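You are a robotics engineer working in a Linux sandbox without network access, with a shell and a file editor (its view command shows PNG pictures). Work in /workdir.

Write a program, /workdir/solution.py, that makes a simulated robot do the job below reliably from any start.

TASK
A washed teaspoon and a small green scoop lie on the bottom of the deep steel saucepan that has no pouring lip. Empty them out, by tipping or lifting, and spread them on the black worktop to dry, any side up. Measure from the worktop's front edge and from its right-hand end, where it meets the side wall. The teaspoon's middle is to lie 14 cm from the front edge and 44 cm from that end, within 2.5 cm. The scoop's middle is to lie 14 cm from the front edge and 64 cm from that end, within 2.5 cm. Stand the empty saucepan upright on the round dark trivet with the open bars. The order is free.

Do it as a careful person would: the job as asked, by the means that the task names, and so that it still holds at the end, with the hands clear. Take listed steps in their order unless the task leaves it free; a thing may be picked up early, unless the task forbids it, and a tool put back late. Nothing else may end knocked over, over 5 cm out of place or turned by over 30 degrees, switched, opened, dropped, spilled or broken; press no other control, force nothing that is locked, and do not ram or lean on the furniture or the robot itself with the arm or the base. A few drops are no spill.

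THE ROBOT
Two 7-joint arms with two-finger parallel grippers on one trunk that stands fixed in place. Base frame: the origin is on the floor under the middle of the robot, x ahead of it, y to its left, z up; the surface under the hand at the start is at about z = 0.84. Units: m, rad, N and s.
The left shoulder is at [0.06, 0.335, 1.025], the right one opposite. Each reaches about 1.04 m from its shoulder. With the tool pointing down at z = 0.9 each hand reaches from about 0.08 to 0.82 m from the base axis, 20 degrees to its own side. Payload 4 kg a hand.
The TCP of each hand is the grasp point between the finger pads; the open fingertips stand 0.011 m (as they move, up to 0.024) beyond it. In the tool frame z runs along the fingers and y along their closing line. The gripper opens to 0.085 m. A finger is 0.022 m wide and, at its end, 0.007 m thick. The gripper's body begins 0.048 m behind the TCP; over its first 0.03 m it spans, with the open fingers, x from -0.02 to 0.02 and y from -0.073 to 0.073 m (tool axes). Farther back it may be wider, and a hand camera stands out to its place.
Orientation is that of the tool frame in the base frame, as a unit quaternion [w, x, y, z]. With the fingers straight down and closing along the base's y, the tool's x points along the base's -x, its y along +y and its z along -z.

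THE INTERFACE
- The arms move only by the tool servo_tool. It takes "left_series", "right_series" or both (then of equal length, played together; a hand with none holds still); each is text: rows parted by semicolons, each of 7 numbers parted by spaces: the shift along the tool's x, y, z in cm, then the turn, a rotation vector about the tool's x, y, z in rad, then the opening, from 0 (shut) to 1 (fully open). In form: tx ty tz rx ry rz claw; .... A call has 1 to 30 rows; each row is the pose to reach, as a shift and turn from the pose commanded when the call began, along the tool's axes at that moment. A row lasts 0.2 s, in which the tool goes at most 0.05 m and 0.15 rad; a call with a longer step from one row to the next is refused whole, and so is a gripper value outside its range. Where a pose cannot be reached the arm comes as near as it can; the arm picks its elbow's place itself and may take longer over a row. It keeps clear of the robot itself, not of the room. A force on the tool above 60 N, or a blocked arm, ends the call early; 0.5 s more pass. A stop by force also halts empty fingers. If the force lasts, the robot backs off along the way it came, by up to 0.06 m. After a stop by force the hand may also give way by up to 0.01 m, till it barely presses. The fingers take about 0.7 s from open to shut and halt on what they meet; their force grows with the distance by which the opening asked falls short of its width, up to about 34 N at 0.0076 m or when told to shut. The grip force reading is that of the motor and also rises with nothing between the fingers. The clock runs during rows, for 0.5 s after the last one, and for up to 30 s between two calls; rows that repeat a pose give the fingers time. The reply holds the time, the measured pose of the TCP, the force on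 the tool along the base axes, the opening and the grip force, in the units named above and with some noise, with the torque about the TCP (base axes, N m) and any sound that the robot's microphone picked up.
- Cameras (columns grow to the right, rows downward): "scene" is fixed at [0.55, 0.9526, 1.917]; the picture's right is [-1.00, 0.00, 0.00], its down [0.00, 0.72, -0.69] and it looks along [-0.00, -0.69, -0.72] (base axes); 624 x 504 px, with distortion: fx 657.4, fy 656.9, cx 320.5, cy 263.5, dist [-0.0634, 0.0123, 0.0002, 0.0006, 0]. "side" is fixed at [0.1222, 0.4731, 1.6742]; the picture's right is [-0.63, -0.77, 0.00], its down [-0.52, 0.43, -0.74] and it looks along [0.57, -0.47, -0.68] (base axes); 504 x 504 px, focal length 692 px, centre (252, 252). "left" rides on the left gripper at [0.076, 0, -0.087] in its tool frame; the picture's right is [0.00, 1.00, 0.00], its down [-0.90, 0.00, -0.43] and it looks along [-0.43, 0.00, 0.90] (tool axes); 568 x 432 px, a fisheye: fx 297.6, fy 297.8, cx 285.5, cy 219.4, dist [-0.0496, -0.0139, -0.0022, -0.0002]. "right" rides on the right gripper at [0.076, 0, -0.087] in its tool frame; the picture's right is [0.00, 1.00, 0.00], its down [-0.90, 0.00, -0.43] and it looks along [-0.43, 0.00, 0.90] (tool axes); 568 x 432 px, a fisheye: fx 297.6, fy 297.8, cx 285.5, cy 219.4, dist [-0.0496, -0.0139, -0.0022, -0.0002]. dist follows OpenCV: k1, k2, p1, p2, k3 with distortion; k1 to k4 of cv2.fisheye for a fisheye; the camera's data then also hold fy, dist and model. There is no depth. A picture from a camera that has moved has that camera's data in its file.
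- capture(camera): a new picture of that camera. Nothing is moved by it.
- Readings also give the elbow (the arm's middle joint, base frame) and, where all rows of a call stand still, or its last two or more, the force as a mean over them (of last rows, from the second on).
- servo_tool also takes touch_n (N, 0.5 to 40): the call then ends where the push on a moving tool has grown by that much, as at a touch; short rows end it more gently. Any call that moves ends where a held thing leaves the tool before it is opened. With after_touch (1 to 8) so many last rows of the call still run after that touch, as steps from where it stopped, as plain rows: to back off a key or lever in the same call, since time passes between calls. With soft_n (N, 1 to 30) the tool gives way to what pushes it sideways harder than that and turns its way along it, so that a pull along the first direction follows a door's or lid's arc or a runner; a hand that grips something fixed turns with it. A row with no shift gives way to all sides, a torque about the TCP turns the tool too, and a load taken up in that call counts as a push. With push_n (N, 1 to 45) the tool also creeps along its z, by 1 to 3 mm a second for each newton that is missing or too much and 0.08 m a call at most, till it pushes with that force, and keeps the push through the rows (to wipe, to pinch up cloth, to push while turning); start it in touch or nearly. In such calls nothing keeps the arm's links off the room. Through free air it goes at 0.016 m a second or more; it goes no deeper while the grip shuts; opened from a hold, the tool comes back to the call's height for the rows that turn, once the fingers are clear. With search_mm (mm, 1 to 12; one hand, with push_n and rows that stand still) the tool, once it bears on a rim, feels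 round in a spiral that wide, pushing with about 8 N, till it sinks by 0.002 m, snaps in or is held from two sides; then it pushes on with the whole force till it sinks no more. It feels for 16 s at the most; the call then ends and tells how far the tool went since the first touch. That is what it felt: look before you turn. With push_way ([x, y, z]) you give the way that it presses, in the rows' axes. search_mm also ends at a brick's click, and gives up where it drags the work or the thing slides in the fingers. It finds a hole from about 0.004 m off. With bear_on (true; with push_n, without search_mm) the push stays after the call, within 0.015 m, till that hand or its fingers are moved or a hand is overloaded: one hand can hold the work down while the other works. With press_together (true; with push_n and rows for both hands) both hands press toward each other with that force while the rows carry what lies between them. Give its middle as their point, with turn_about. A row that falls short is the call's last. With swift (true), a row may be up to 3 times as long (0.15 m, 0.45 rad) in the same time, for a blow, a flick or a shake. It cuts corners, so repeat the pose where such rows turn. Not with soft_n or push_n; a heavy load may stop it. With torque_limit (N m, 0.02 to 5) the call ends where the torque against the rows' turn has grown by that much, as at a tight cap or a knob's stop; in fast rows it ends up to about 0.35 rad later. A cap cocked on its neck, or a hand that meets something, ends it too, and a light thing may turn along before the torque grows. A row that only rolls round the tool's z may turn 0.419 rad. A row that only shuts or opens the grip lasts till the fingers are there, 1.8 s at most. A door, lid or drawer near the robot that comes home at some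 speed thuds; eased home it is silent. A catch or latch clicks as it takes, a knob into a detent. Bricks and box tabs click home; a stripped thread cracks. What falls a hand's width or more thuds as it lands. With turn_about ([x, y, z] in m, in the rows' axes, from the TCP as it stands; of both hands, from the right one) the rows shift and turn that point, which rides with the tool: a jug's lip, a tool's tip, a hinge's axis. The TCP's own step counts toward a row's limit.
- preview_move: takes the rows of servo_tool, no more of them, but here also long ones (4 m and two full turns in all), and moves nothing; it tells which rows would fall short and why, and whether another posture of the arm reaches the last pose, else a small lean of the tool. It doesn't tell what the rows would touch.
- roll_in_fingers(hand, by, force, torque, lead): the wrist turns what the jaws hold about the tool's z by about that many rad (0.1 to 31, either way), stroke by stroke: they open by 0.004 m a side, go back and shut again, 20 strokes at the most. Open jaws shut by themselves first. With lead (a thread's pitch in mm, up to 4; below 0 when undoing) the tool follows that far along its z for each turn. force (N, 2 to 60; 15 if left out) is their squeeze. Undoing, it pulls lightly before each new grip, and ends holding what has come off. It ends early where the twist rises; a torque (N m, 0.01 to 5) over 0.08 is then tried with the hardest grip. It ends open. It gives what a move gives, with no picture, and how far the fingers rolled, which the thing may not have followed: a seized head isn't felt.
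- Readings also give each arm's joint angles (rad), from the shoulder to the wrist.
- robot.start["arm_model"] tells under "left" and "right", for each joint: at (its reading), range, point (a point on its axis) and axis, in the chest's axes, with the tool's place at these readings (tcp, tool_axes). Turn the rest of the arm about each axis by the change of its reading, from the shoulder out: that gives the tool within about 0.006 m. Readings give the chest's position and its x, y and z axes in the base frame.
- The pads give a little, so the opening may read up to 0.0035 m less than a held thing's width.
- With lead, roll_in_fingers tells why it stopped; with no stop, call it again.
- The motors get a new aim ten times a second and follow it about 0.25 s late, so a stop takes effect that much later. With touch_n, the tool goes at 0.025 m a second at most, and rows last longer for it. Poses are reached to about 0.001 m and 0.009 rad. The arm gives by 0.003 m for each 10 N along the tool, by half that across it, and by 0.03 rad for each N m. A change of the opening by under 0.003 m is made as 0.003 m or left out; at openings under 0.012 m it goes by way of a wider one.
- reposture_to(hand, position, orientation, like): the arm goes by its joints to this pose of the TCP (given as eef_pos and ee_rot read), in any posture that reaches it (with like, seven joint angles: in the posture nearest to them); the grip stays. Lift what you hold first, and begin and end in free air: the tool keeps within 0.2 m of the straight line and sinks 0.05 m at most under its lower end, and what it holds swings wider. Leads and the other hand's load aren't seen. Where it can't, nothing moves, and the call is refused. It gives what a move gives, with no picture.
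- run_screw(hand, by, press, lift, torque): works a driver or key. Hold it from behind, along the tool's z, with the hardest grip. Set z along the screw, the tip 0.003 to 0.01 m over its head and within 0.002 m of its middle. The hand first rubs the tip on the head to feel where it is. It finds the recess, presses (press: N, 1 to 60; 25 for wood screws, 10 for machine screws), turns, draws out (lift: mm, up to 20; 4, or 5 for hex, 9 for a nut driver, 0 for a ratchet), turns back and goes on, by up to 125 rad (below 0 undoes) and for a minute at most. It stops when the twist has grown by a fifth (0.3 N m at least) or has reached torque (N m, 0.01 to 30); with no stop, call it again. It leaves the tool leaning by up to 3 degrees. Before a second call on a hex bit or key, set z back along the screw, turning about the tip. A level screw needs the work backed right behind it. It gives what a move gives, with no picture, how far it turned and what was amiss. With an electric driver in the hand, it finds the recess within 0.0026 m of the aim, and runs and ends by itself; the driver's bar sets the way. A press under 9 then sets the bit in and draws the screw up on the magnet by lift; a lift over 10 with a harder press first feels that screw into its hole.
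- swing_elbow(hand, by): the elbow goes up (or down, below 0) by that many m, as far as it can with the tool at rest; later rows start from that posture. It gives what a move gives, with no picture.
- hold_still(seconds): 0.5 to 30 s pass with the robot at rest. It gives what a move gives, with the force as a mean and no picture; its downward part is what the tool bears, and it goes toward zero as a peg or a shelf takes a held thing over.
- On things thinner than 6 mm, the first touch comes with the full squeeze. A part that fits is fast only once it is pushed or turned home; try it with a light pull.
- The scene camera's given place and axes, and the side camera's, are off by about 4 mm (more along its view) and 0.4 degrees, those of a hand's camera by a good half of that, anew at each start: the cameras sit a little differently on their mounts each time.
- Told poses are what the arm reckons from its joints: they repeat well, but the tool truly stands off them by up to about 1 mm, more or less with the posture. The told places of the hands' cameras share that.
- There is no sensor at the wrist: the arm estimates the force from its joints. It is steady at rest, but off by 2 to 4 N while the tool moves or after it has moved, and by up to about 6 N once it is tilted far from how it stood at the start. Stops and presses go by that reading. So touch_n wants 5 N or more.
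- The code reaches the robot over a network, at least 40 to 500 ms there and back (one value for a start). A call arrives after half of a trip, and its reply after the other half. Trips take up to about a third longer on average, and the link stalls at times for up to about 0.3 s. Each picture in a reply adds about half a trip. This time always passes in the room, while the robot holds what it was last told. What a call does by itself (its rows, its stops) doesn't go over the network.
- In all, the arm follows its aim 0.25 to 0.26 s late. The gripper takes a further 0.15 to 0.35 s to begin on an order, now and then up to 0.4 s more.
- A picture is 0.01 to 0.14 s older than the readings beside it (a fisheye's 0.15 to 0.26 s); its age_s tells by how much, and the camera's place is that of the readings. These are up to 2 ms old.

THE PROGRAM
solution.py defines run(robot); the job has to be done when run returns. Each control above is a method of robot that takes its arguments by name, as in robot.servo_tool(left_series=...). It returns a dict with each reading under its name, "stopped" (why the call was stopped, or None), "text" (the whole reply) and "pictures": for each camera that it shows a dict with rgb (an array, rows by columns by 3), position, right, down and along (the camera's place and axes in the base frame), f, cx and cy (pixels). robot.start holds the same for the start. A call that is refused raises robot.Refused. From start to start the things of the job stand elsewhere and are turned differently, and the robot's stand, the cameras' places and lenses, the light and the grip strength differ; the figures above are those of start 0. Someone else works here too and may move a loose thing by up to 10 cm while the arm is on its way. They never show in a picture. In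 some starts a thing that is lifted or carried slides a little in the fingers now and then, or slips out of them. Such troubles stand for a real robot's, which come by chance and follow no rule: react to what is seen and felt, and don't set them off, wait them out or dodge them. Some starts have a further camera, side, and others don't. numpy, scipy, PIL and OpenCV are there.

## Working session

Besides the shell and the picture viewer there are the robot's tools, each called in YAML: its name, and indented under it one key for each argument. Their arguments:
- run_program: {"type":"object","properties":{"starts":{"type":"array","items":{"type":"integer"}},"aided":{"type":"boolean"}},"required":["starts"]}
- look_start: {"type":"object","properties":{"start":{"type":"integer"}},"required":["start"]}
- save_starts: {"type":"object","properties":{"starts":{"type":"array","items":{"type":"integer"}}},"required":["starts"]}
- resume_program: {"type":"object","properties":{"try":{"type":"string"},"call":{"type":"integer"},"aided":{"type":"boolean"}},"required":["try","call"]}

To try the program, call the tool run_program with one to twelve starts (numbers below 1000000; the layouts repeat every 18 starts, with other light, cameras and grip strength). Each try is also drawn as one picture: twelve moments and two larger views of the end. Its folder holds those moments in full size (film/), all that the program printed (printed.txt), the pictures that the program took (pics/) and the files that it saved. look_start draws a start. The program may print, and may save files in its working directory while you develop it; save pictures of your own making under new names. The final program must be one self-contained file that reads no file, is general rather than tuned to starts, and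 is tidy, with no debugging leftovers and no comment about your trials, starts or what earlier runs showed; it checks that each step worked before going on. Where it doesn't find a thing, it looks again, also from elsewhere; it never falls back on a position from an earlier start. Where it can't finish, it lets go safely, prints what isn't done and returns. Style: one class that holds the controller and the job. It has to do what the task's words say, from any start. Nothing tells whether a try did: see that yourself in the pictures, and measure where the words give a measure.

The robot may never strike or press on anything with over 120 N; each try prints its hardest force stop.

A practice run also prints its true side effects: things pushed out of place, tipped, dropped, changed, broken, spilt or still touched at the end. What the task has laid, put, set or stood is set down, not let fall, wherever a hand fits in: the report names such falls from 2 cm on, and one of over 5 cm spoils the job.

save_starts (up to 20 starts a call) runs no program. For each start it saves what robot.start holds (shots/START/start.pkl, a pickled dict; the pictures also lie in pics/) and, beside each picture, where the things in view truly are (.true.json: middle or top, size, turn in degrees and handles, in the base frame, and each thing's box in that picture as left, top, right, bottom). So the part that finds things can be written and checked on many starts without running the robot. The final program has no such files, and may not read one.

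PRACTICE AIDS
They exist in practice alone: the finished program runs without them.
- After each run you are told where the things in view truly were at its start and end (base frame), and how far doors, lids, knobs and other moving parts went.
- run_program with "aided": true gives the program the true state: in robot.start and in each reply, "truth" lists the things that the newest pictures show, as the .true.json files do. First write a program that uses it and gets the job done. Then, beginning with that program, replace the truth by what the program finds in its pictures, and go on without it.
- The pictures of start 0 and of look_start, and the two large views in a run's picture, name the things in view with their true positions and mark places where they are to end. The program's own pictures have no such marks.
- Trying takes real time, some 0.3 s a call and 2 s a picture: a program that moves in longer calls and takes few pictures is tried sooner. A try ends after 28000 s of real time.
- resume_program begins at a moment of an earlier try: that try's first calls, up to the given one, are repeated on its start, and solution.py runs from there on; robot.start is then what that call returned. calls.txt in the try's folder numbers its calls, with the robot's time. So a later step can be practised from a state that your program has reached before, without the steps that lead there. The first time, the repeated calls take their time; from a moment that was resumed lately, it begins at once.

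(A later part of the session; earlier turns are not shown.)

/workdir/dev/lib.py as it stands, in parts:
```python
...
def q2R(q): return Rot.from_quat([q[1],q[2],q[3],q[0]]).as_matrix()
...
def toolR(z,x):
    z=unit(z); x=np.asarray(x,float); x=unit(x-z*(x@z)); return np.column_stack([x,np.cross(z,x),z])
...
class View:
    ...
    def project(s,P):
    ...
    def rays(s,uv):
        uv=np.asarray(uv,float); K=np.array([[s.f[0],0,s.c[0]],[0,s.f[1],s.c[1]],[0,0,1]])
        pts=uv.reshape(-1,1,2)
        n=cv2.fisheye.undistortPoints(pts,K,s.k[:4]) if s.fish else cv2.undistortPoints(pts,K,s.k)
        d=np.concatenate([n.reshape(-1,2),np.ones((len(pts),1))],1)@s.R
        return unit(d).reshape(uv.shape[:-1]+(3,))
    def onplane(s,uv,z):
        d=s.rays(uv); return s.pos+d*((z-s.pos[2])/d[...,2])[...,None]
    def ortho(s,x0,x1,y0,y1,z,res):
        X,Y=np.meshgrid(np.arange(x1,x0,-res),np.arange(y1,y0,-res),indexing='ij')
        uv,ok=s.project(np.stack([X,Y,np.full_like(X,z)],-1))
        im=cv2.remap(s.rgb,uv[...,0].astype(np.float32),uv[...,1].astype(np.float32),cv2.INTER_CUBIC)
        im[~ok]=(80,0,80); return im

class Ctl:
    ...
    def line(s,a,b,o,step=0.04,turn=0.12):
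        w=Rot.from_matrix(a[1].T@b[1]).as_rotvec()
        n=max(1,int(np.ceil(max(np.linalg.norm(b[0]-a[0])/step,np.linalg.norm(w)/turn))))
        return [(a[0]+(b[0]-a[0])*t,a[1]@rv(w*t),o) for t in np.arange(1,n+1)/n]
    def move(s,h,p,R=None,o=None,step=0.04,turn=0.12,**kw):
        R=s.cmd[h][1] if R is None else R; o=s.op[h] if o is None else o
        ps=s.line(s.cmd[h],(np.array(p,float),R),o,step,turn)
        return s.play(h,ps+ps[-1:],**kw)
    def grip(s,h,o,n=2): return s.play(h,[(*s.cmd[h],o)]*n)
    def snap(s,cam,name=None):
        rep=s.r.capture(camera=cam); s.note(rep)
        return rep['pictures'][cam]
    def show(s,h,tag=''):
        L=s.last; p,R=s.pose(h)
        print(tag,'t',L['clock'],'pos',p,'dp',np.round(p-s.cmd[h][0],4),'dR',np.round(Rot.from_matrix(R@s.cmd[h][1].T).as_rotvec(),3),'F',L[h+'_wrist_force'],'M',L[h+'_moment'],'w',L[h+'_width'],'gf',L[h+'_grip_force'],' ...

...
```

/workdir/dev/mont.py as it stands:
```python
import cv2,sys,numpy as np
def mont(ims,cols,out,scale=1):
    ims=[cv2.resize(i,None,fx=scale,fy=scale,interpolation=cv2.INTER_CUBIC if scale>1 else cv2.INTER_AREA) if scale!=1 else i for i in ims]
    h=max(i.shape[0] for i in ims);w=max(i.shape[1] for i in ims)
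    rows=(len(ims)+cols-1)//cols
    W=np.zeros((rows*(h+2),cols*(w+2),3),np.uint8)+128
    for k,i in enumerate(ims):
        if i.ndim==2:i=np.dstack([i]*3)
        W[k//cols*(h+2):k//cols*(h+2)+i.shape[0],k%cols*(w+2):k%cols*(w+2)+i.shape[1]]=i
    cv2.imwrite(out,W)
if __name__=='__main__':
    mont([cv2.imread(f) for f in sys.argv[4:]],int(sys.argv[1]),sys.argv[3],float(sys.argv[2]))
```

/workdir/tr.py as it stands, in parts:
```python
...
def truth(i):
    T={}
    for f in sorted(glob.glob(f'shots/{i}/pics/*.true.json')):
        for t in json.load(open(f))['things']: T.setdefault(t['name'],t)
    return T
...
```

```bash
cd /workdir; cat >> dev/mont.py <<'E'
def loadpic(stem):
    import json
    d=json.load(open(stem+'.json')); d['rgb']=cv2.imread(stem+'.png')[...,::-1].copy(); return d
E
cat > /tmp/t.py <<'E'
import sys; sys.path.insert(0,'dev')
from lib import *
from mont import *
np.set_printoptions(precision=4,suppress=True)
ims=[]
for n in('002','008','012','021','024'):
    v=View(loadpic(f'runs/004_start9/pics/{n}_left')); print(n,v.pos)
    g=cv2.GaussianBlur(v.rgb.mean(2),(0,0),0.7)
    out=[]
    for z in(0.92,0.925,0.93,0.935):
        a=np.linspace(0,2*np.pi,180,endpoint=False); r=np.arange(0.07,0.11,0.00025)
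        P=np.stack([0.69+r[None]*np.cos(a)[:,None],0.15+r[None]*np.sin(a)[:,None],np.full((180,len(r)),z)],-1)
        uv,ok=v.project(P); pr=cv2.remap(np.log(g+10).astype(np.float32),uv[...,0].astype(np.float32),uv[...,1].astype(np.float32),1)
        d=pr[:,:-6]-pr[:,6:]; k=d.argmax(1); rr=r[k+3]
        pts=np.c_[rr*np.cos(a),rr*np.sin(a)]; w=np.ones(180,bool)
        for _ in range(8):
            s=np.linalg.lstsq(np.c_[2*pts[w],np.ones(w.sum())],(pts[w]**2).sum(1),rcond=None)[0]; R=np.sqrt(s[2]+s[0]**2+s[1]**2)
            e=np.abs(np.linalg.norm(pts-s[:2],axis=1)-R); w=e<max(0.0008,np.percentile(e,60))
        print('  z',z,'c',s[:2],'R',round(R,4),np.median(e))
    ims.append(v.ortho(0.58,0.97,0.04,0.26,0.93,0.0006)[...,::-1])
mont(ims,5,'/tmp/a.png')
v=View(loadpic(f'runs/004_start9/pics/012_left'))
mont([v.ortho(0.59,0.79,0.05,0.25,z,0.00025)[...,::-1] for z in (0.845,0.858)],2,'/tmp/b.png')
E
python3 /tmp/t.py
```

```text
002 [0.5241 0.0747 1.184 ]
  z 0.92 c [0.0121 0.0018] R 0.0961 0.00029706999563666736
  z 0.925 c [0.0087 0.0003] R 0.0942 0.0002785255790431207
  z 0.93 c [ 0.0053 -0.0012] R 0.0923 0.0003328707717739979
  z 0.935 c [ 0.0019 -0.0027] R 0.0905 0.0002750539979238867
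008 [0.69   0.1499 1.1625]
  z 0.92 c [0.0012 0.0018] R 0.0963 0.0002425828957498405
  z 0.925 c [0.0011 0.0018] R 0.0943 0.00027033082350279986
  z 0.93 c [0.0011 0.0017] R 0.0923 0.00025063212284864855
  z 0.935 c [0.0011 0.0017] R 0.0903 0.00024074258278511396
012 [0.6898 0.1499 1.1025]
  z 0.92 c [0.0015 0.0019] R 0.0986 0.00020346591254710722
  z 0.925 c [0.0015 0.0018] R 0.0959 0.00020141448318658495
  z 0.93 c [0.0014 0.0018] R 0.0932 0.0001959184386622001
  z 0.935 c [0.0014 0.0017] R 0.0905 0.00019809205757208986
021 [0.81   0.1495 1.1621]
  z 0.92 c [-0.0076  0.0016] R 0.0965 0.000228047255527844
  z 0.925 c [-0.0049  0.0016] R 0.0944 0.00027982769109014677
  z 0.93 c [-0.0023  0.0015] R 0.0925 0.00025582568859260774
  z 0.935 c [0.0003 0.0014] R 0.0905 0.0002835859327585538
024 [0.4917 0.1506 1.1514]
  z 0.92 c [0.0148 0.0023] R 0.0969 0.00033209954986961054
  z 0.925 c [0.011  0.0026] R 0.0953 0.0004277295026380787
  z 0.93 c [0.0064 0.0025] R 0.0932 0.00045065252355796365
  z 0.935 c [0.0015 0.0024] R 0.0909 0.0003807416182204232
```

View /tmp/a.png

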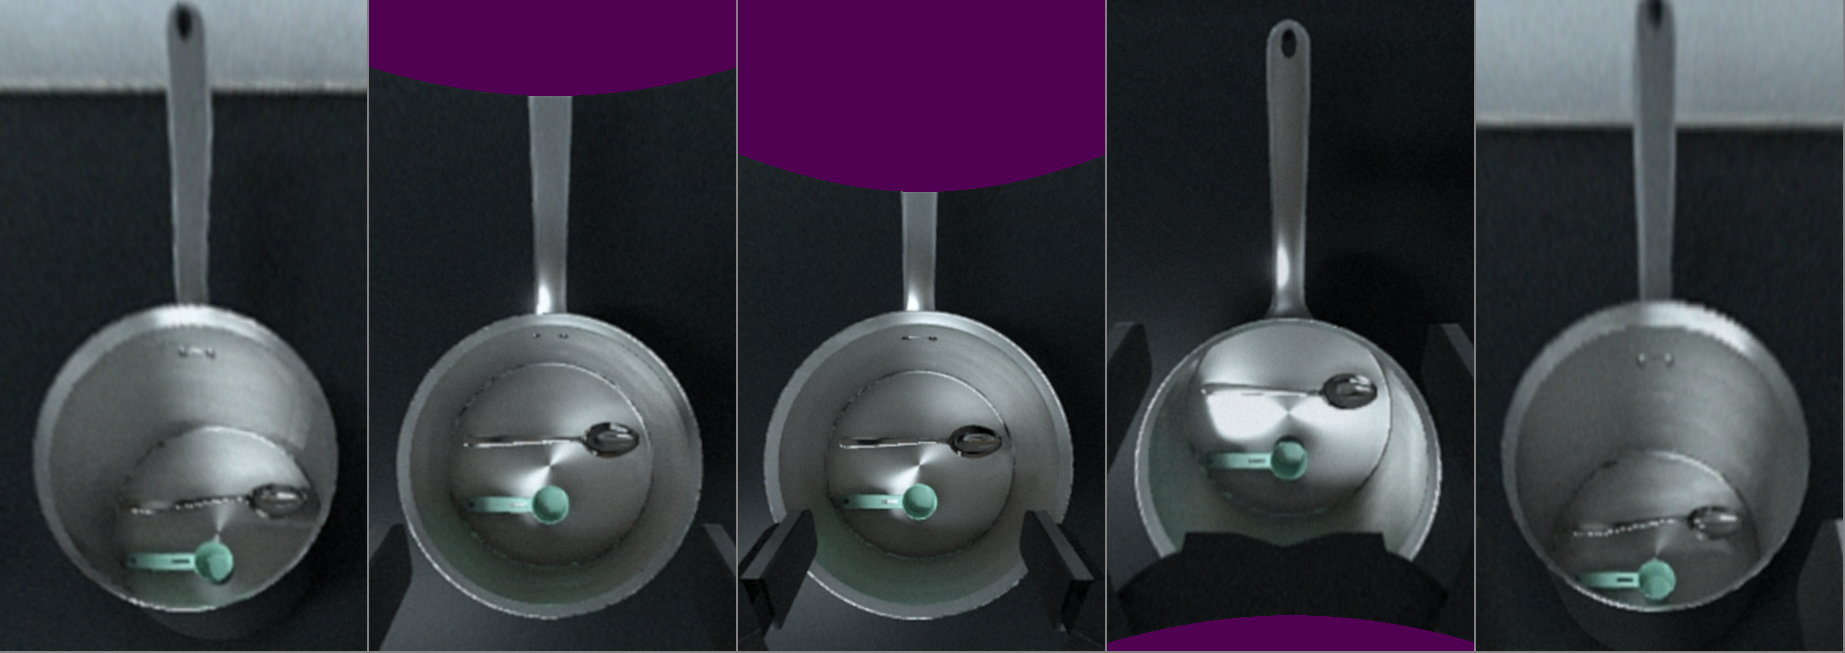

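View /tmp/b.png

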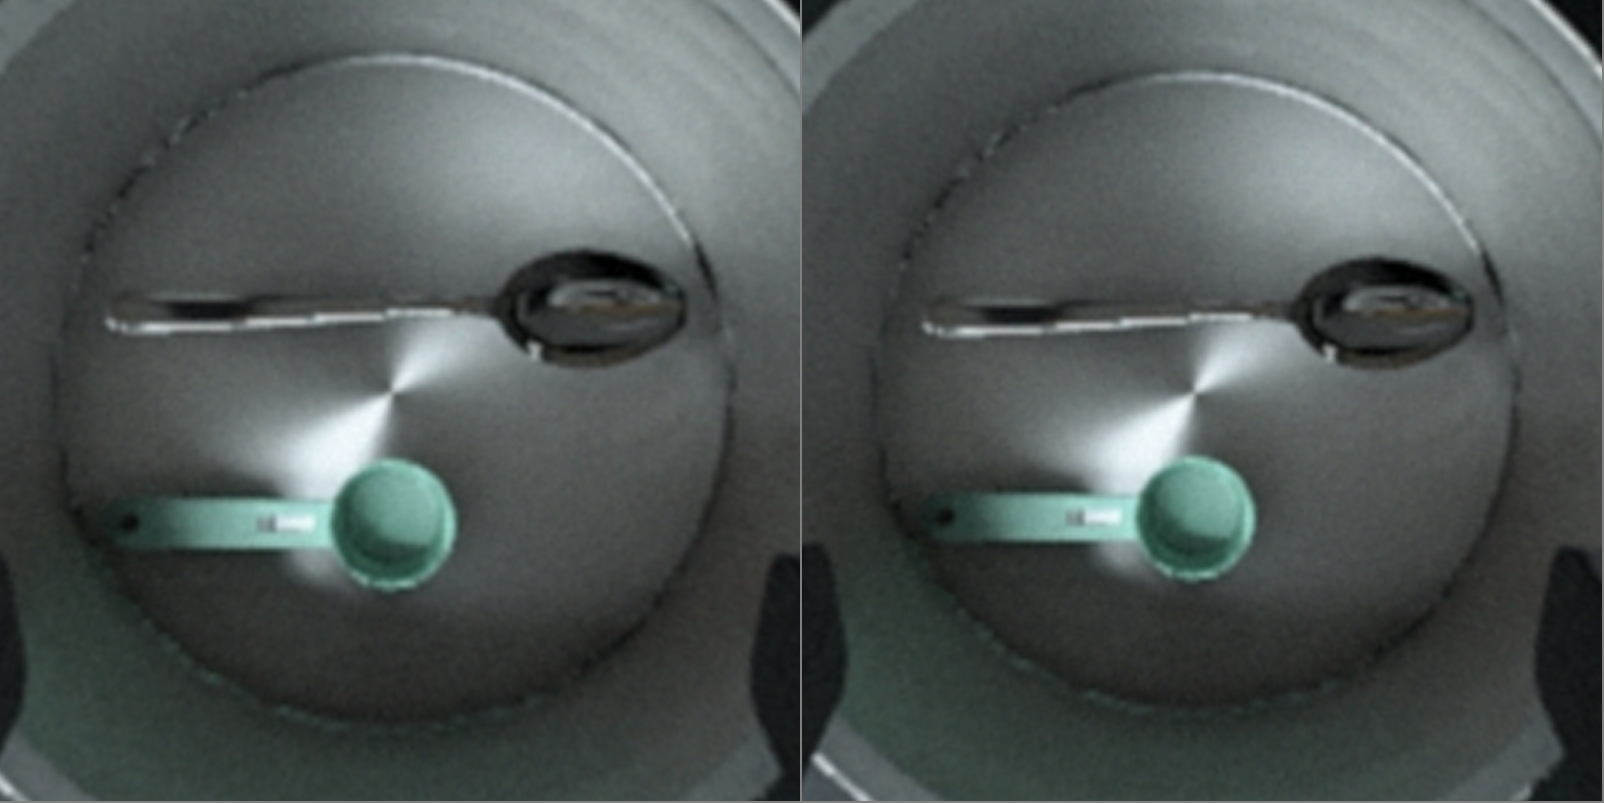

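```bash
cd /workdir; cat > dev/e2.py <<'E'
def run(robot):
    c=Ctl(robot); h='left'
    def tr(tag):
        c.snap('scene')
        for n in('saucepan',): t=c.truth[n]; print('   ',tag,n,t['centre'],t['yaw'],t['tilt'],t['foot_top_z'],t.get('handles'))
    def weigh(tag):
        c.last=robot.hold_still(seconds=0.6); c.show(h,tag); tr(tag)
    C=np.array([0.69,0.15,0])
    R=toolR([0,0,-1],[0,-1,0])
    for zz in (0.925,0.905):
        c.move(h,[0.605,0.15,1.02],R,0.5); c.move(h,[0.605,0.15,zz]); weigh('down')
        c.grip(h,0); weigh('shut')
        c.move(h,[0.605,0.15,zz+0.015],step=0.005); weigh('up15')
        c.move(h,[0.605,0.15,zz+0.04],step=0.005); weigh('up40'); c.snap(h)
        c.last=robot.hold_still(seconds=4); weigh('later')
        c.move(h,[0.605,0.15,zz],step=0.005); weigh('set'); c.grip(h,0.5); weigh('open')
    c.move(h,[0.605,0.15,1.02])
    # handle from the pan's side
    R=toolR([0.5,0,-0.87],[1,0,0])
    c.move(h,[0.78,0.15,1.0],R,0.7); c.snap(h); c.move(h,[0.815,0.15,0.94]); weigh('handle'); c.snap(h)
    c.move(h,[0.82,0.15,0.932]); c.grip(h,0); weigh('shut')
    c.move(h,[0.82,0.15,0.947],step=0.005); weigh('up15')
    c.move(h,[0.82,0.15,0.97],step=0.005); weigh('up40'); c.snap(h)
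    c.move(h,[0.82,0.15,0.932],step=0.005); weigh('set'); c.grip(h,0.7); weigh('open')
    c.move(h,[0.78,0.15,1.0])
E
cat dev/lib.py dev/e2.py > solution.py
```

```text
(no output)
```

run_program:
  starts: [9]
  aided: true

```text
start 9: the program ran to its end; ended at 97 s after 71 calls; force stops 0; side effects: none; picture: runs/005_start9/film.png
truly, at the start (base frame, m): teaspoon middle [0.71, 0.15, 0.852], turned -90.0 degrees; black stone worktop top [0.69, 0.4, 0.84], turned -90.0 degrees; measuring scoop middle [0.66, 0.176, 0.854], turned -90.0 degrees; saucepan middle [0.773, 0.15, 0.889], turned 0.0 degrees; trivet middle [0.855, -0.224, 0.849], turned 66.0 degrees; kettle plug middle [0.476, -0.457, 1.028], turned 180.0 degrees; side wall socket switch middle [0.522, -0.467, 1.04], turned to 0.0 degrees (shut 0.0, open 10.0); dish cloth middle [0.453, -0.338, 0.843], its own corners [[0.369, -0.248, 0.843], [0.363, -0.417, 0.843], [0.532, -0.424, 0.844], [0.537, -0.255, 0.843]], 100% lying open; jar lid middle [0.645, 0.408, 0.943], turned -90.0 degrees; milk powder jar middle [0.645, 0.408, 0.894], turned -90.0 degrees; kettle base middle [0.62, -0.365, 0.852], turned -28.0 degrees; kettle cord middle [0.634, -0.459, 0.864]
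truly, at the end (base frame, m): teaspoon middle [0.705, 0.15, 0.852], turned -90.0 degrees; black stone worktop top [0.69, 0.4, 0.84], turned -90.0 degrees; measuring scoop middle [0.658, 0.176, 0.854], turned -90.0 degrees; saucepan middle [0.773, 0.15, 0.889], turned 0.0 degrees; trivet middle [0.855, -0.224, 0.849], turned 66.0 degrees; jar lid middle [0.645, 0.408, 0.943], turned -90.0 degrees; kettle plug middle [0.476, -0.457, 1.028], turned 180.0 degrees; milk powder jar middle [0.645, 0.408, 0.894], turned -90.0 degrees; side wall socket switch middle [0.522, -0.467, 1.04], turned to 0.0 degrees (shut 0.0, open 10.0); dish cloth middle [0.453, -0.338, 0.843], its own corners [[0.369, -0.248, 0.843], [0.363, -0.417, 0.843], [0.532, -0.424, 0.844], [0.537, -0.255, 0.843]], 100% lying open; kettle base middle [0.62, -0.365, 0.852], turned -28.0 degrees; kettle cord middle [0.634, -0.459, 0.864]
truly, parts that move: side wall socket switch turns from 0 (shut) to 10 (open) degrees: 0 at the start, 0 to 0 on the way, 0 at the end; top drawer slides from 0 (shut) to 567 (open) mm: 0 at the start, 0 to 0 on the way, 0 at the end

left_eef_pos: [0.7743, 0.1504, 1.0133]
left_ee_rot: [0.001, 0.956, 0.0, 0.292]
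left_wrist_force: [-1.8, -1.9, -1.6]
left_moment: [0.11, -0.19, 0.06]
left_width: 0.0601
left_grip_force: 0.0
left_joint angles: [0.187, 0.703, -0.265, 1.138, 0.508, 0.798, -0.602]
left_elbow: [0.3269, 0.285, 1.3469]
right_eef_pos: [0.4229, -0.1814, 1.1328]
right_ee_rot: [0.001, -0.001, 1.0, -0.003]
right_wrist_force: [1.6, -0.8, -0.5]
right_moment: [0.1, 0.19, -0.05]
right_width: 0.085
right_grip_force: 0.0
right_joint angles: [-0.07, 0.236, -0.613, 1.356, 0.141, 1.593, 2.616]
right_elbow: [0.154, -0.343, 1.435]
left joints allow a turn about the tool's z of: [4.014, -3.316]
chest position: [-0.0, -0.0, 1.0246]
chest axes: [[1.0, 0.0, 0.0], [0.0, 1.0, 0.0], [0.0, 0.0, 1.0]]
handle t 74.7 pos [0.8147 0.1497 0.9389] dp [-0.0003 -0.0003 -0.0011] dR [ 0.002 -0.    -0.001] F [-0.3, -0.9, -1.3] M [0.03, 0.0, 0.11] w 0.0601 gf 0.1 q [0.197, 0.859, -0.225, 1.077, 0.527, 0.7, -0.611]
    handle saucepan [0.773, 0.149, 0.889] -1.0 0 [0.84, 0.937] [[0.882, 0.148, 0.925]]
shut t 79.7 pos [0.8199 0.1492 0.9306] dp [-0.0001 -0.0008 -0.0014] dR [ 0.001 -0.    -0.002] F [0.6, -2.4, -1.2] M [0.18, 0.07, 0.06] w 0.0207 gf 42.9 q [0.197, 0.878, -0.222, 1.063, 0.527, 0.691, -0.609]
    shut saucepan [0.773, 0.15, 0.889] 0.0 0 [0.84, 0.937] [[0.882, 0.149, 0.925]]
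up15 t 82.9 pos [0.8196 0.1499 0.9444] dp [-0.0004 -0.0001 -0.0026] dR [ 0.002  0.001 -0.001] F [-2.3, -1.6, -4.9] M [0.22, -0.05, -0.05] w 0.0207 gf 42.9 q [0.194, 0.866, -0.23, 1.04, 0.517, 0.728, -0.592]
    up15 saucepan [0.774, 0.15, 0.898] 0.0 3 [0.839, 0.958] [[0.881, 0.149, 0.941]]
up40 t 86.6 pos [0.8196 0.15   0.9693] dp [-0.0004  0.     -0.0007] dR [ 0.002  0.001 -0.001] F [0.1, -2.3, -4.9] M [0.19, 0.08, -0.13] w 0.0207 gf 43.0 q [0.19, 0.846, -0.244, 1.0, 0.501, 0.785, -0.562]
    up40 saucepan [0.779, 0.15, 0.916] 0.0 10 [0.838, 0.994] [[0.88, 0.15, 0.971]]
set t 91.2 pos [0.8196 0.15   0.931 ] dp [-0.0004  0.     -0.001 ] dR [ 0.002  0.002 -0.001] F [-1.3, -0.4, -4.1] M [0.11, -0.07, -0.12] w 0.0207 gf 42.7 q [0.199, 0.876, -0.215, 1.061, 0.517, 0.695, -0.6]
    set saucepan [0.772, 0.15, 0.889] 0.0 0 [0.84, 0.938] [[0.882, 0.149, 0.925]]
open t 94.7 pos [0.8197 0.1499 0.931 ] dp [-0.0003 -0.0001 -0.001 ] dR [ 0.001  0.001 -0.004] F [-0.5, -1.3, -0.9] M [0.08, 0.05, 0.09] w 0.0601 gf 0.0 q [0.199, 0.878, -0.215, 1.059, 0.517, 0.695, -0.599]
    open saucepan [0.773, 0.15, 0.889] 0.0 0 [0.84, 0.937] [[0.882, 0.149, 0.925]]
```

```bash
cd /workdir; cut -c1-260 runs/$(ls runs | tail -1)/printed.txt
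```

```text
down t 6.5 pos [0.6051 0.15   0.9251] dp [0.0001 0.     0.0001] dR [ 0.003 -0.    -0.   ] F [0.8, -1.1, -0.6] M [0.19, 0.25, 0.07] w 0.0425 gf 0.0 q [-0.03, 0.843, -0.756, 1.173, 0.559, 1.326, 0.89]
    down saucepan [0.773, 0.15, 0.889] 0.0 0 [0.84, 0.937] [[0.883, 0.15, 0.925]]
shut t 10.2 pos [0.6057 0.15   0.9262] dp [0.0007 0.     0.0012] dR [ 0.001 -0.024 -0.   ] F [2.3, -0.7, 1.1] M [0.16, -0.61, 0.13] w 0.009 gf 42.1 q [-0.035, 0.827, -0.756, 1.201, 0.567, 1.295, 0.878]
    shut saucepan [0.773, 0.15, 0.889] 0.0 0 [0.839, 0.939] [[0.882, 0.15, 0.924]]
up15 t 13.7 pos [0.6053 0.1498 0.9391] dp [ 0.0003 -0.0002 -0.0009] dR [0.001 0.001 0.001] F [2.3, 0.4, -3.3] M [0.04, 0.27, -0.03] w 0.0086 gf 41.8 q [-0.026, 0.833, -0.759, 1.145, 0.548, 1.361, 0.899]
    up15 saucepan [0.768, 0.15, 0.888] 0.0 5 [0.824, 0.952] [[0.88, 0.15, 0.915]]
up40 t 17.7 pos [0.6045 0.1503 0.9645] dp [-0.0005  0.0003 -0.0005] dR [ 0. -0. -0.] F [0.9, -1.7, -7.3] M [0.27, 0.85, -0.08] w 0.0074 gf 42.8 q [-0.023, 0.806, -0.764, 1.103, 0.531, 1.415, 0.918]
    up40 saucepan [0.765, 0.15, 0.907] 0.0 7 [0.837, 0.978] [[0.878, 0.15, 0.929]]
later t 24.6 pos [0.6045 0.1503 0.9646] dp [-0.0005  0.0003 -0.0004] dR [ 0. -0. -0.] F [0.9, -1.6, -7.3] M [0.26, 0.84, -0.11] w 0.0074 gf 42.0 q [-0.023, 0.806, -0.764, 1.103, 0.531, 1.415, 0.918]
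    later saucepan [0.765, 0.15, 0.907] 0.0 7 [0.837, 0.978] [[0.878, 0.15, 0.929]]
set t 29.0 pos [0.6042 0.1499 0.928 ] dp [-0.0008 -0.0001  0.003 ] dR [-0.001 -0.035 -0.   ] F [-2.1, -1.3, 1.3] M [0.14, -0.15, 0.04] w 0.0082 gf 42.8 q [-0.033, 0.813, -0.745, 1.218, 0.559, 1.278, 0.878]
    set saucepan [0.77, 0.149, 0.889] 0.0 1 [0.836, 0.941] [[0.881, 0.149, 0.923]]
open t 33.9 pos [0.6047 0.1506 0.9306] dp [-0.0003  0.0006  0.0056] dR [-0.001 -0.069 -0.   ] F [1.3, -0.4, 0.2] M [0.06, 0.26, -0.05] w 0.0433 gf 0.1 q [-0.042, 0.787, -0.744, 1.26, 0.571, 1.232, 0.86]
    open saucepan [0.768, 0.15, 0.889] 0.0 0 [0.84, 0.937] [[0.877, 0.15, 0.925]]
down t 38.7 pos [0.6065 0.1499 0.9053] dp [ 0.0015 -0.0001  0.0003] dR [-0.001 -0.069 -0.   ] F [-0.3, -1.1, 0.2] M [0.2, 0.13, -0.06] w 0.0433 gf 0.1 q [-0.035, 0.815, -0.724, 1.292, 0.586, 1.175, 0.846]
    down saucepan [0.768, 0.15, 0.889] 0.0 0 [0.84, 0.937] [[0.877, 0.15, 0.925]]
shut t 42.1 pos [0.6055 0.1496 0.9046] dp [ 0.0005 -0.0004 -0.0004] dR [-0.003 -0.045  0.   ] F [-1.1, -0.1, -0.1] M [0.0, 1.08, -0.02] w 0.0051 gf 41.7 q [-0.033, 0.829, -0.728, 1.265, 0.576, 1.206, 0.86]
    shut saucepan [0.771, 0.148, 0.891] -1.0 1 [0.84, 0.942] [[0.88, 0.147, 0.929]]
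up15 t 46.3 pos [0.6051 0.1503 0.9201] dp [0.0001 0.0003 0.0001] dR [-0.001 -0.069 -0.   ] F [-0.4, -0.8, -5.5] M [0.1, 0.69, 0.05] w 0.0051 gf 41.6 q [-0.038, 0.796, -0.731, 1.276, 0.572, 1.206, 0.857]
    up15 saucepan [0.771, 0.149, 0.91] -1.0 2 [0.855, 0.966] [[0.879, 0.147, 0.951]]
up40 t 50.2 pos [0.6036 0.1504 0.9455] dp [-0.0014  0.0004  0.0005] dR [-0.001 -0.069 -0.   ] F [-0.7, -0.9, -6.1] M [0.14, 0.81, -0.15] w 0.0051 gf 41.8 q [-0.037, 0.77, -0.742, 1.239, 0.552, 1.264, 0.876]
    up40 saucepan [0.769, 0.149, 0.936] -1.0 2 [0.881, 0.991] [[0.877, 0.147, 0.976]]
later t 57.0 pos [0.6036 0.1504 0.9456] dp [-0.0014  0.0004  0.0006] dR [-0.001 -0.069 -0.   ] F [-0.8, -0.8, -6.1] M [0.12, 0.81, -0.16] w 0.0051 gf 42.0 q [-0.037, 0.77, -0.742, 1.237, 0.552, 1.264, 0.876]
    later saucepan [0.769, 0.149, 0.936] -1.0 2 [0.881, 0.991] [[0.877, 0.147, 0.977]]
set t 61.5 pos [0.6067 0.1505 0.9054] dp [0.0017 0.0005 0.0004] dR [-0.001 -0.069 -0.   ] F [0.2, 0.7, -6.6] M [-0.1, 0.86, 0.01] w 0.0051 gf 40.5 q [-0.033, 0.812, -0.716, 1.293, 0.578, 1.173, 0.853]
    set saucepan [0.773, 0.149, 0.896] -1.0 2 [0.84, 0.951] [[0.88, 0.147, 0.936]]
open t 65.8 pos [0.6067 0.15   0.905 ] dp [0.0017 0.     0.    ] dR [-0.001 -0.069 -0.   ] F [-0.6, -1.1, -0.5] M [0.25, -0.1, 0.04] w 0.0429 gf 0.1 q [-0.031, 0.813, -0.714, 1.292, 0.578, 1.173, 0.853]
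    open saucepan [0.773, 0.149, 0.889] -1.0 0 [0.84, 0.937] [[0.882, 0.148, 0.925]]
STOP None [0.7743 0.1504 1.0133] [0.78 0.15 1.  ] clock: 71.4
left_eef_pos: [0.7743, 0.1504, 1.0133]
left_ee_rot: [0.001, 0.956, 0.0, 0.292]
left_wrist_force: [-1.8, -1.9, -1.6]
left_moment: [0.11, -0.19, 0.06]
left_width: 0.0601
left_grip_force: 0.0
left_joint angles: [0.187, 0.703, -0.265, 1.138, 0.508, 0.798, -0.602]
left_elbow: [0.3269, 0.285, 1.3469]
right_eef_pos: [0.4229, -0.1814, 1.1328]
right_ee_rot: [0.001, -0.001, 1.0, -0.003]
right_wrist_force: [1.6, -0.8, -0.5]
right_moment: [0.1, 0.19, -0.05]
right_width: 0.085
right_grip_force: 0.0
right_joint angles: [-0.07, 0.236, -0.613, 1.356, 0.141, 1.593, 2.616]
right_elbow: [0.154, -0.343, 1.435]
left joints allow a turn about the tool's z of: [4.014, -3.316]
chest position: [-0.0, -0.0, 1.0246]
chest axes: [[1.0, 0.0, 0.0], [0.0, 1.0, 0.0], [0.0, 0.0, 1.0]]
handle t 74.7 pos [0.8147 0.1497 0.9389] dp [-0.0003 -0.0003 -0.0011] dR [ 0.002 -0.    -0.001] F [-0.3, -0.9, -1.3] M [0.03, 0.0, 0.11] w 0.0601 gf 0.1 q [0.197, 0.859, -0.225, 1.077, 0.527, 0.7, -0.611]
    handle saucepan [0.773, 0.149, 0.889] -1.0 0 [0.84, 0.937] [[0.882, 0.148, 0.925]]
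shut t 79.7 pos [0.8199 0.1492 0.9306] dp [-0.0001 -0.0008 -0.0014] dR [ 0.001 -0.    -0.002] F [0.6, -2.4, -1.2] M [0.18, 0.07, 0.06] w 0.0207 gf 42.9 q [0.197, 0.878, -0.222, 1.063, 0.527, 0.691, -0.609]
    shut saucepan [0.773, 0.15, 0.889] 0.0 0 [0.84, 0.937] [[0.882, 0.149, 0.925]]
up15 t 82.9 pos [0.8196 0.1499 0.9444] dp [-0.0004 -0.0001 -0.0026] dR [ 0.002  0.001 -0.001] F [-2.3, -1.6, -4.9] M [0.22, -0.05, -0.05] w 0.0207 gf 42.9 q [0.194, 0.866, -0.23, 1.04, 0.517, 0.728, -0.592]
    up15 saucepan [0.774, 0.15, 0.898] 0.0 3 [0.839, 0.958] [[0.881, 0.149, 0.941]]
up40 t 86.6 pos [0.8196 0.15   0.9693] dp [-0.0004  0.     -0.0007] dR [ 0.002  0.001 -0.001] F [0.1, -2.3, -4.9] M [0.19, 0.08, -0.13] w 0.0207 gf 43.0 q [0.19, 0.846, -0.244, 1.0, 0.501, 0.785, -0.562]
    up40 saucepan [0.779, 0.15, 0.916] 0.0 10 [0.838, 0.994] [[0.88, 0.15, 0.971]]
set t 91.2 pos [0.8196 0.15   0.931 ] dp [-0.0004  0.     -0.001 ] dR [ 0.002  0.002 -0.001] F [-1.3, -0.4, -4.1] M [0.11, -0.07, -0.12] w 0.0207 gf 42.7 q [0.199, 0.876, -0.215, 1.061, 0.517, 0.695, -0.6]
    set saucepan [0.772, 0.15, 0.889] 0.0 0 [0.84, 0.938] [[0.882, 0.149, 0.925]]
open t 94.7 pos [0.8197 0.1499 0.931 ] dp [-0.0003 -0.0001 -0.001 ] dR [ 0.001  0.001 -0.004] F [-0.5, -1.3, -0.9] M [0.08, 0.05, 0.09] w 0.0601 gf 0.0 q [0.199, 0.878, -0.215, 1.059, 0.517, 0.695, -0.599]
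    open saucepan [0.773, 0.15, 0.889] 0.0 0 [0.84, 0.937] [[0.882, 0.149, 0.925]]
```

```bash
cd /workdir; cat > /tmp/t.py <<'E'
import sys; sys.path.insert(0,'dev')
from lib import *
from mont import *
import itertools
def box(c,h,R=np.eye(3)):
    V=np.array(list(itertools.product((-1,1),repeat=3)))*h
    E=[(i,j) for i in range(8) for j in range(i) if bin(i^j).count('1')==1]
    V=V@R.T+c
    return [(V[i],V[j]) for i,j in E]
Rc=toolR([-0.43,0,0.9],[1,0,0])
segs=box(np.array([0.076,0,-0.087])-Rc[:,2]*0.013,[0.015,0.02,0.012],Rc)+box([-0.055,0,-0.125],[0.012,0.02,0.02])
for z in(-0.064,-0.138):
    a=np.linspace(0,2*np.pi,17); P=np.c_[0.0375*np.cos(a),0.0375*np.sin(a),a*0+z]; segs+=list(zip(P[:-1],P[1:]))
for s in(-1,1): segs+=box([0,s*0.0465,-0.008],[0.011,0.004,0.019])
ims=[]
for st,cam,h in((3,'scene','left'),(2,'scene','left'),(12,'scene','left'),(4,'scene','left'),(7,'scene','left'),(11,'scene','left')):
    d=pickle.load(open(f'shots/{st}/start.pkl','rb')); v=View(d['pictures'][cam])
    p=np.array(d[h+'_eef_pos']);R=q2R(d[h+'_ee_rot'])
    c=v.project(p+R@[0.01,0,-0.08])[0]; S=3.5; x0,y0=int(c[0])-85,int(c[1])-95
    im=cv2.warpAffine((255*(v.rgb/255)**0.6).astype(np.uint8),np.array([[S,0,-x0*S],[0,S,-y0*S]],float),(600,640),flags=cv2.INTER_CUBIC)[...,::-1].copy()
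    for a,b in segs:
        u=(v.project(np.array([p+R@a,p+R@b]))[0]-[x0,y0])*S
        cv2.line(im,tuple(u[0].astype(int).tolist()),tuple(u[1].astype(int).tolist()),(0,255,0),1)
    ims.append(im)
mont(ims,3,'/tmp/a.png')
E
python3 /tmp/t.py
```

```text
(no output)
```

View /tmp/a.png

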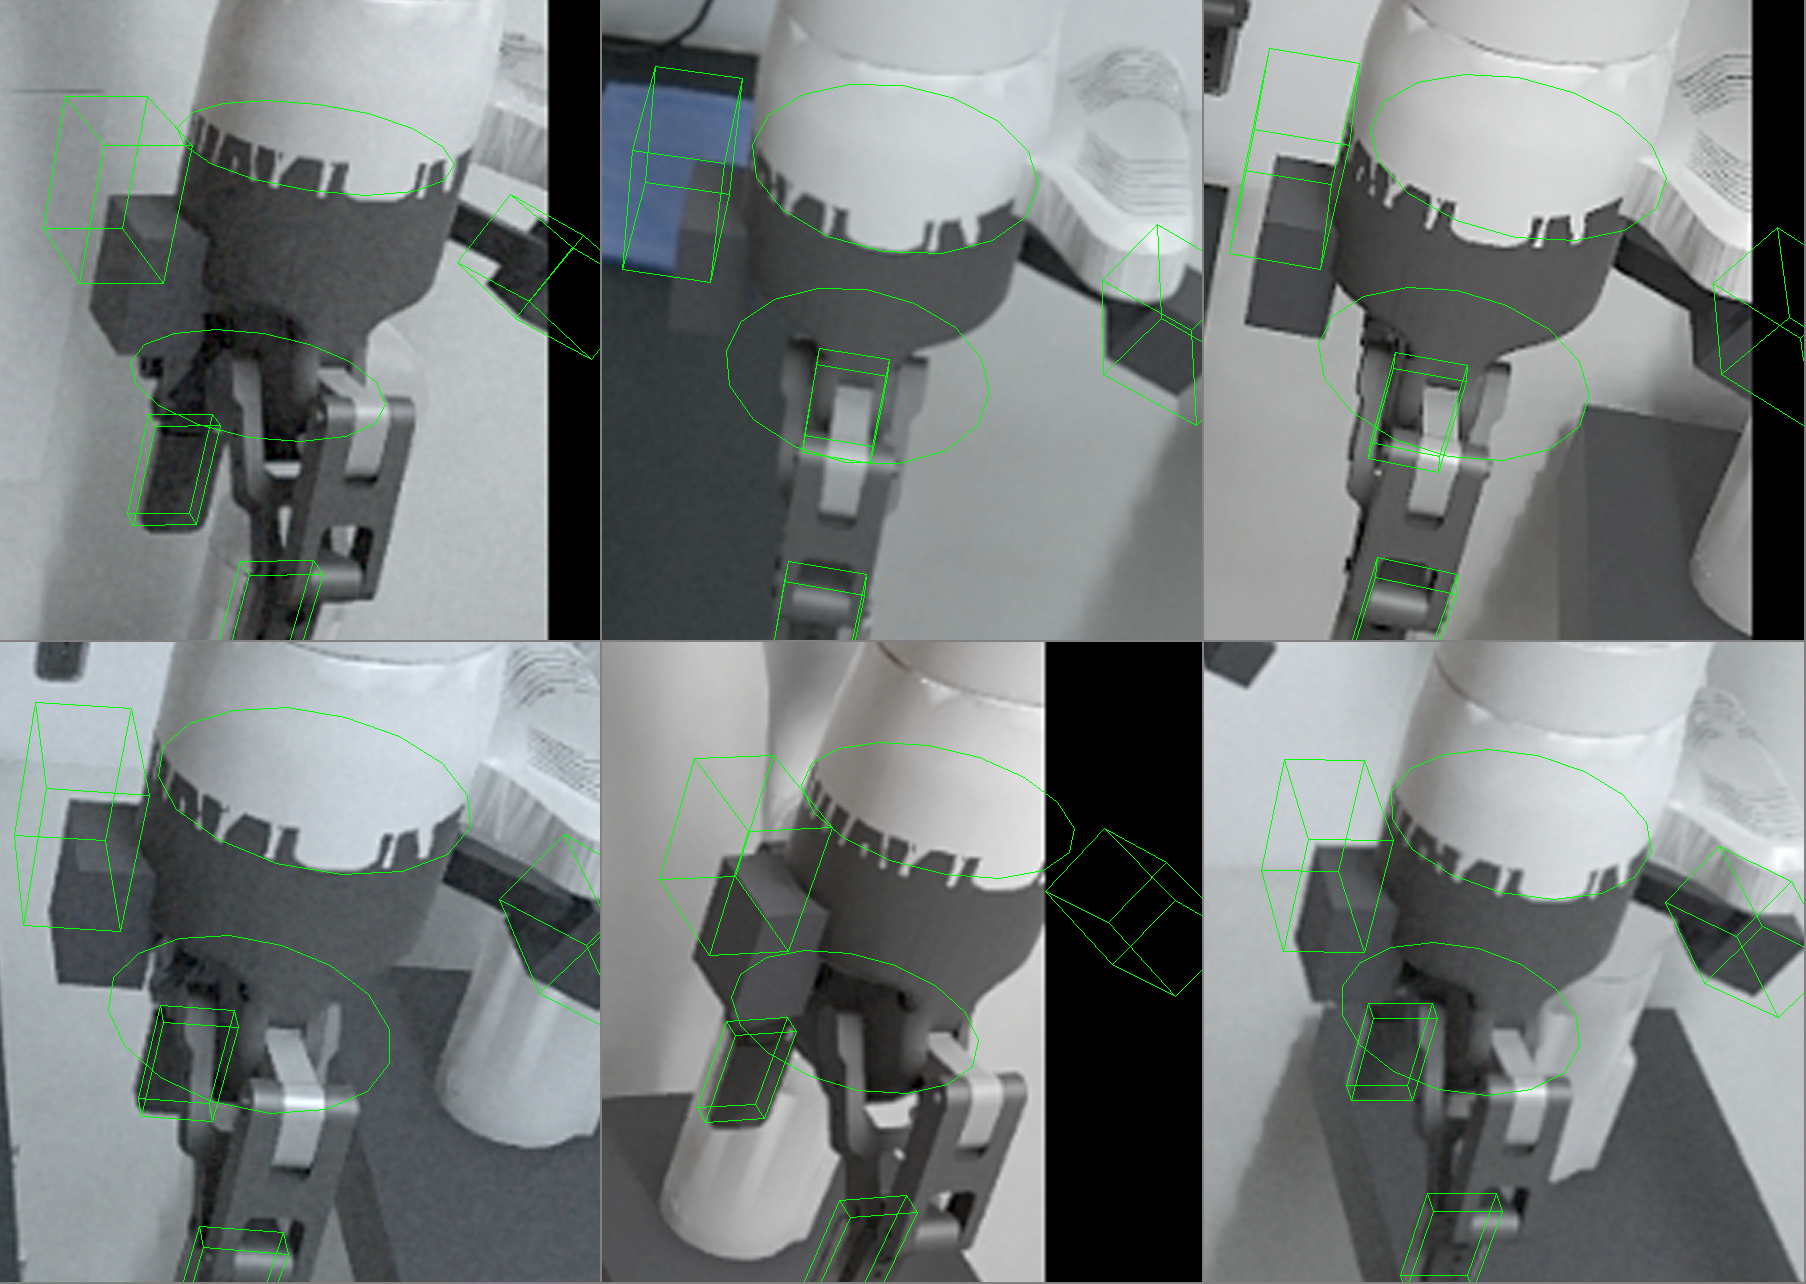

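```bash
cd /workdir; cat > /tmp/t.py <<'E'
import sys; sys.path.insert(0,'dev')
from lib import *
from mont import *
np.set_printoptions(precision=3,suppress=True)
def tri(L):
    A=np.zeros((3,3));b=np.zeros(3)
    for v,uv in L:
        d=v.rays(np.array(uv,float)); M=np.eye(3)-np.outer(d,d); A+=M;b+=M@v.pos
    return np.linalg.solve(A,b)
a=View(loadpic('runs/004_start9/pics/033_scene'));b=View(loadpic('runs/004_start9/pics/034_side'))
print('handle end',tri([(a,(170,49)),(b,(155,119))]),'handle foot',tri([(a,(128,32)),(b,(135,112))]))
ims=[]
for st in(8,13,14,16,3,0):
    d=pickle.load(open(f'shots/{st}/start.pkl','rb'))
    for c in('scene','side'):
        v=View(d['pictures'][c]); ims.append((255*(v.ortho(0.1,1.25,-1.1 if st==16 else -0.7,0.3 if st==16 else 0.7,0.84,0.003)[...,::-1]/255)**0.6).astype(np.uint8))
mont(ims,4,'/tmp/a.png')
v=View(pickle.load(open(f'shots/3/start.pkl','rb'))['pictures']['scene'])
print('corner',v.onplane(np.array([121.,197]),0.84),v.onplane(np.array([402.,195]),0.84))
r=v.rays(np.array([93.,70])); t=(-0.54-v.pos[1])/r[1]; print('cabinet underside at corner',v.pos+t*r)
for uv in([0,160.],[93,70.],[160,3.]):
    r=v.rays(np.array(uv)); print([v.pos+(x-v.pos[0])/r[0]*r for x in (0.70,0.75)])
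E
python3 /tmp/t.py
```

```text
handle end [0.708 0.018 1.431] handle foot [0.743 0.024 1.454]
corner [ 1.051 -0.543  0.84 ] [ 0.342 -0.532  0.84 ]
cabinet underside at corner [ 1.047 -0.54   1.162]
[array([0.7  , 0.507, 1.449]), array([0.75 , 0.423, 1.409])]
[array([0.7  , 0.387, 1.446]), array([0.75 , 0.253, 1.405])]
[array([0.7  , 0.204, 1.445]), array([ 0.75 , -0.005,  1.404])]
```

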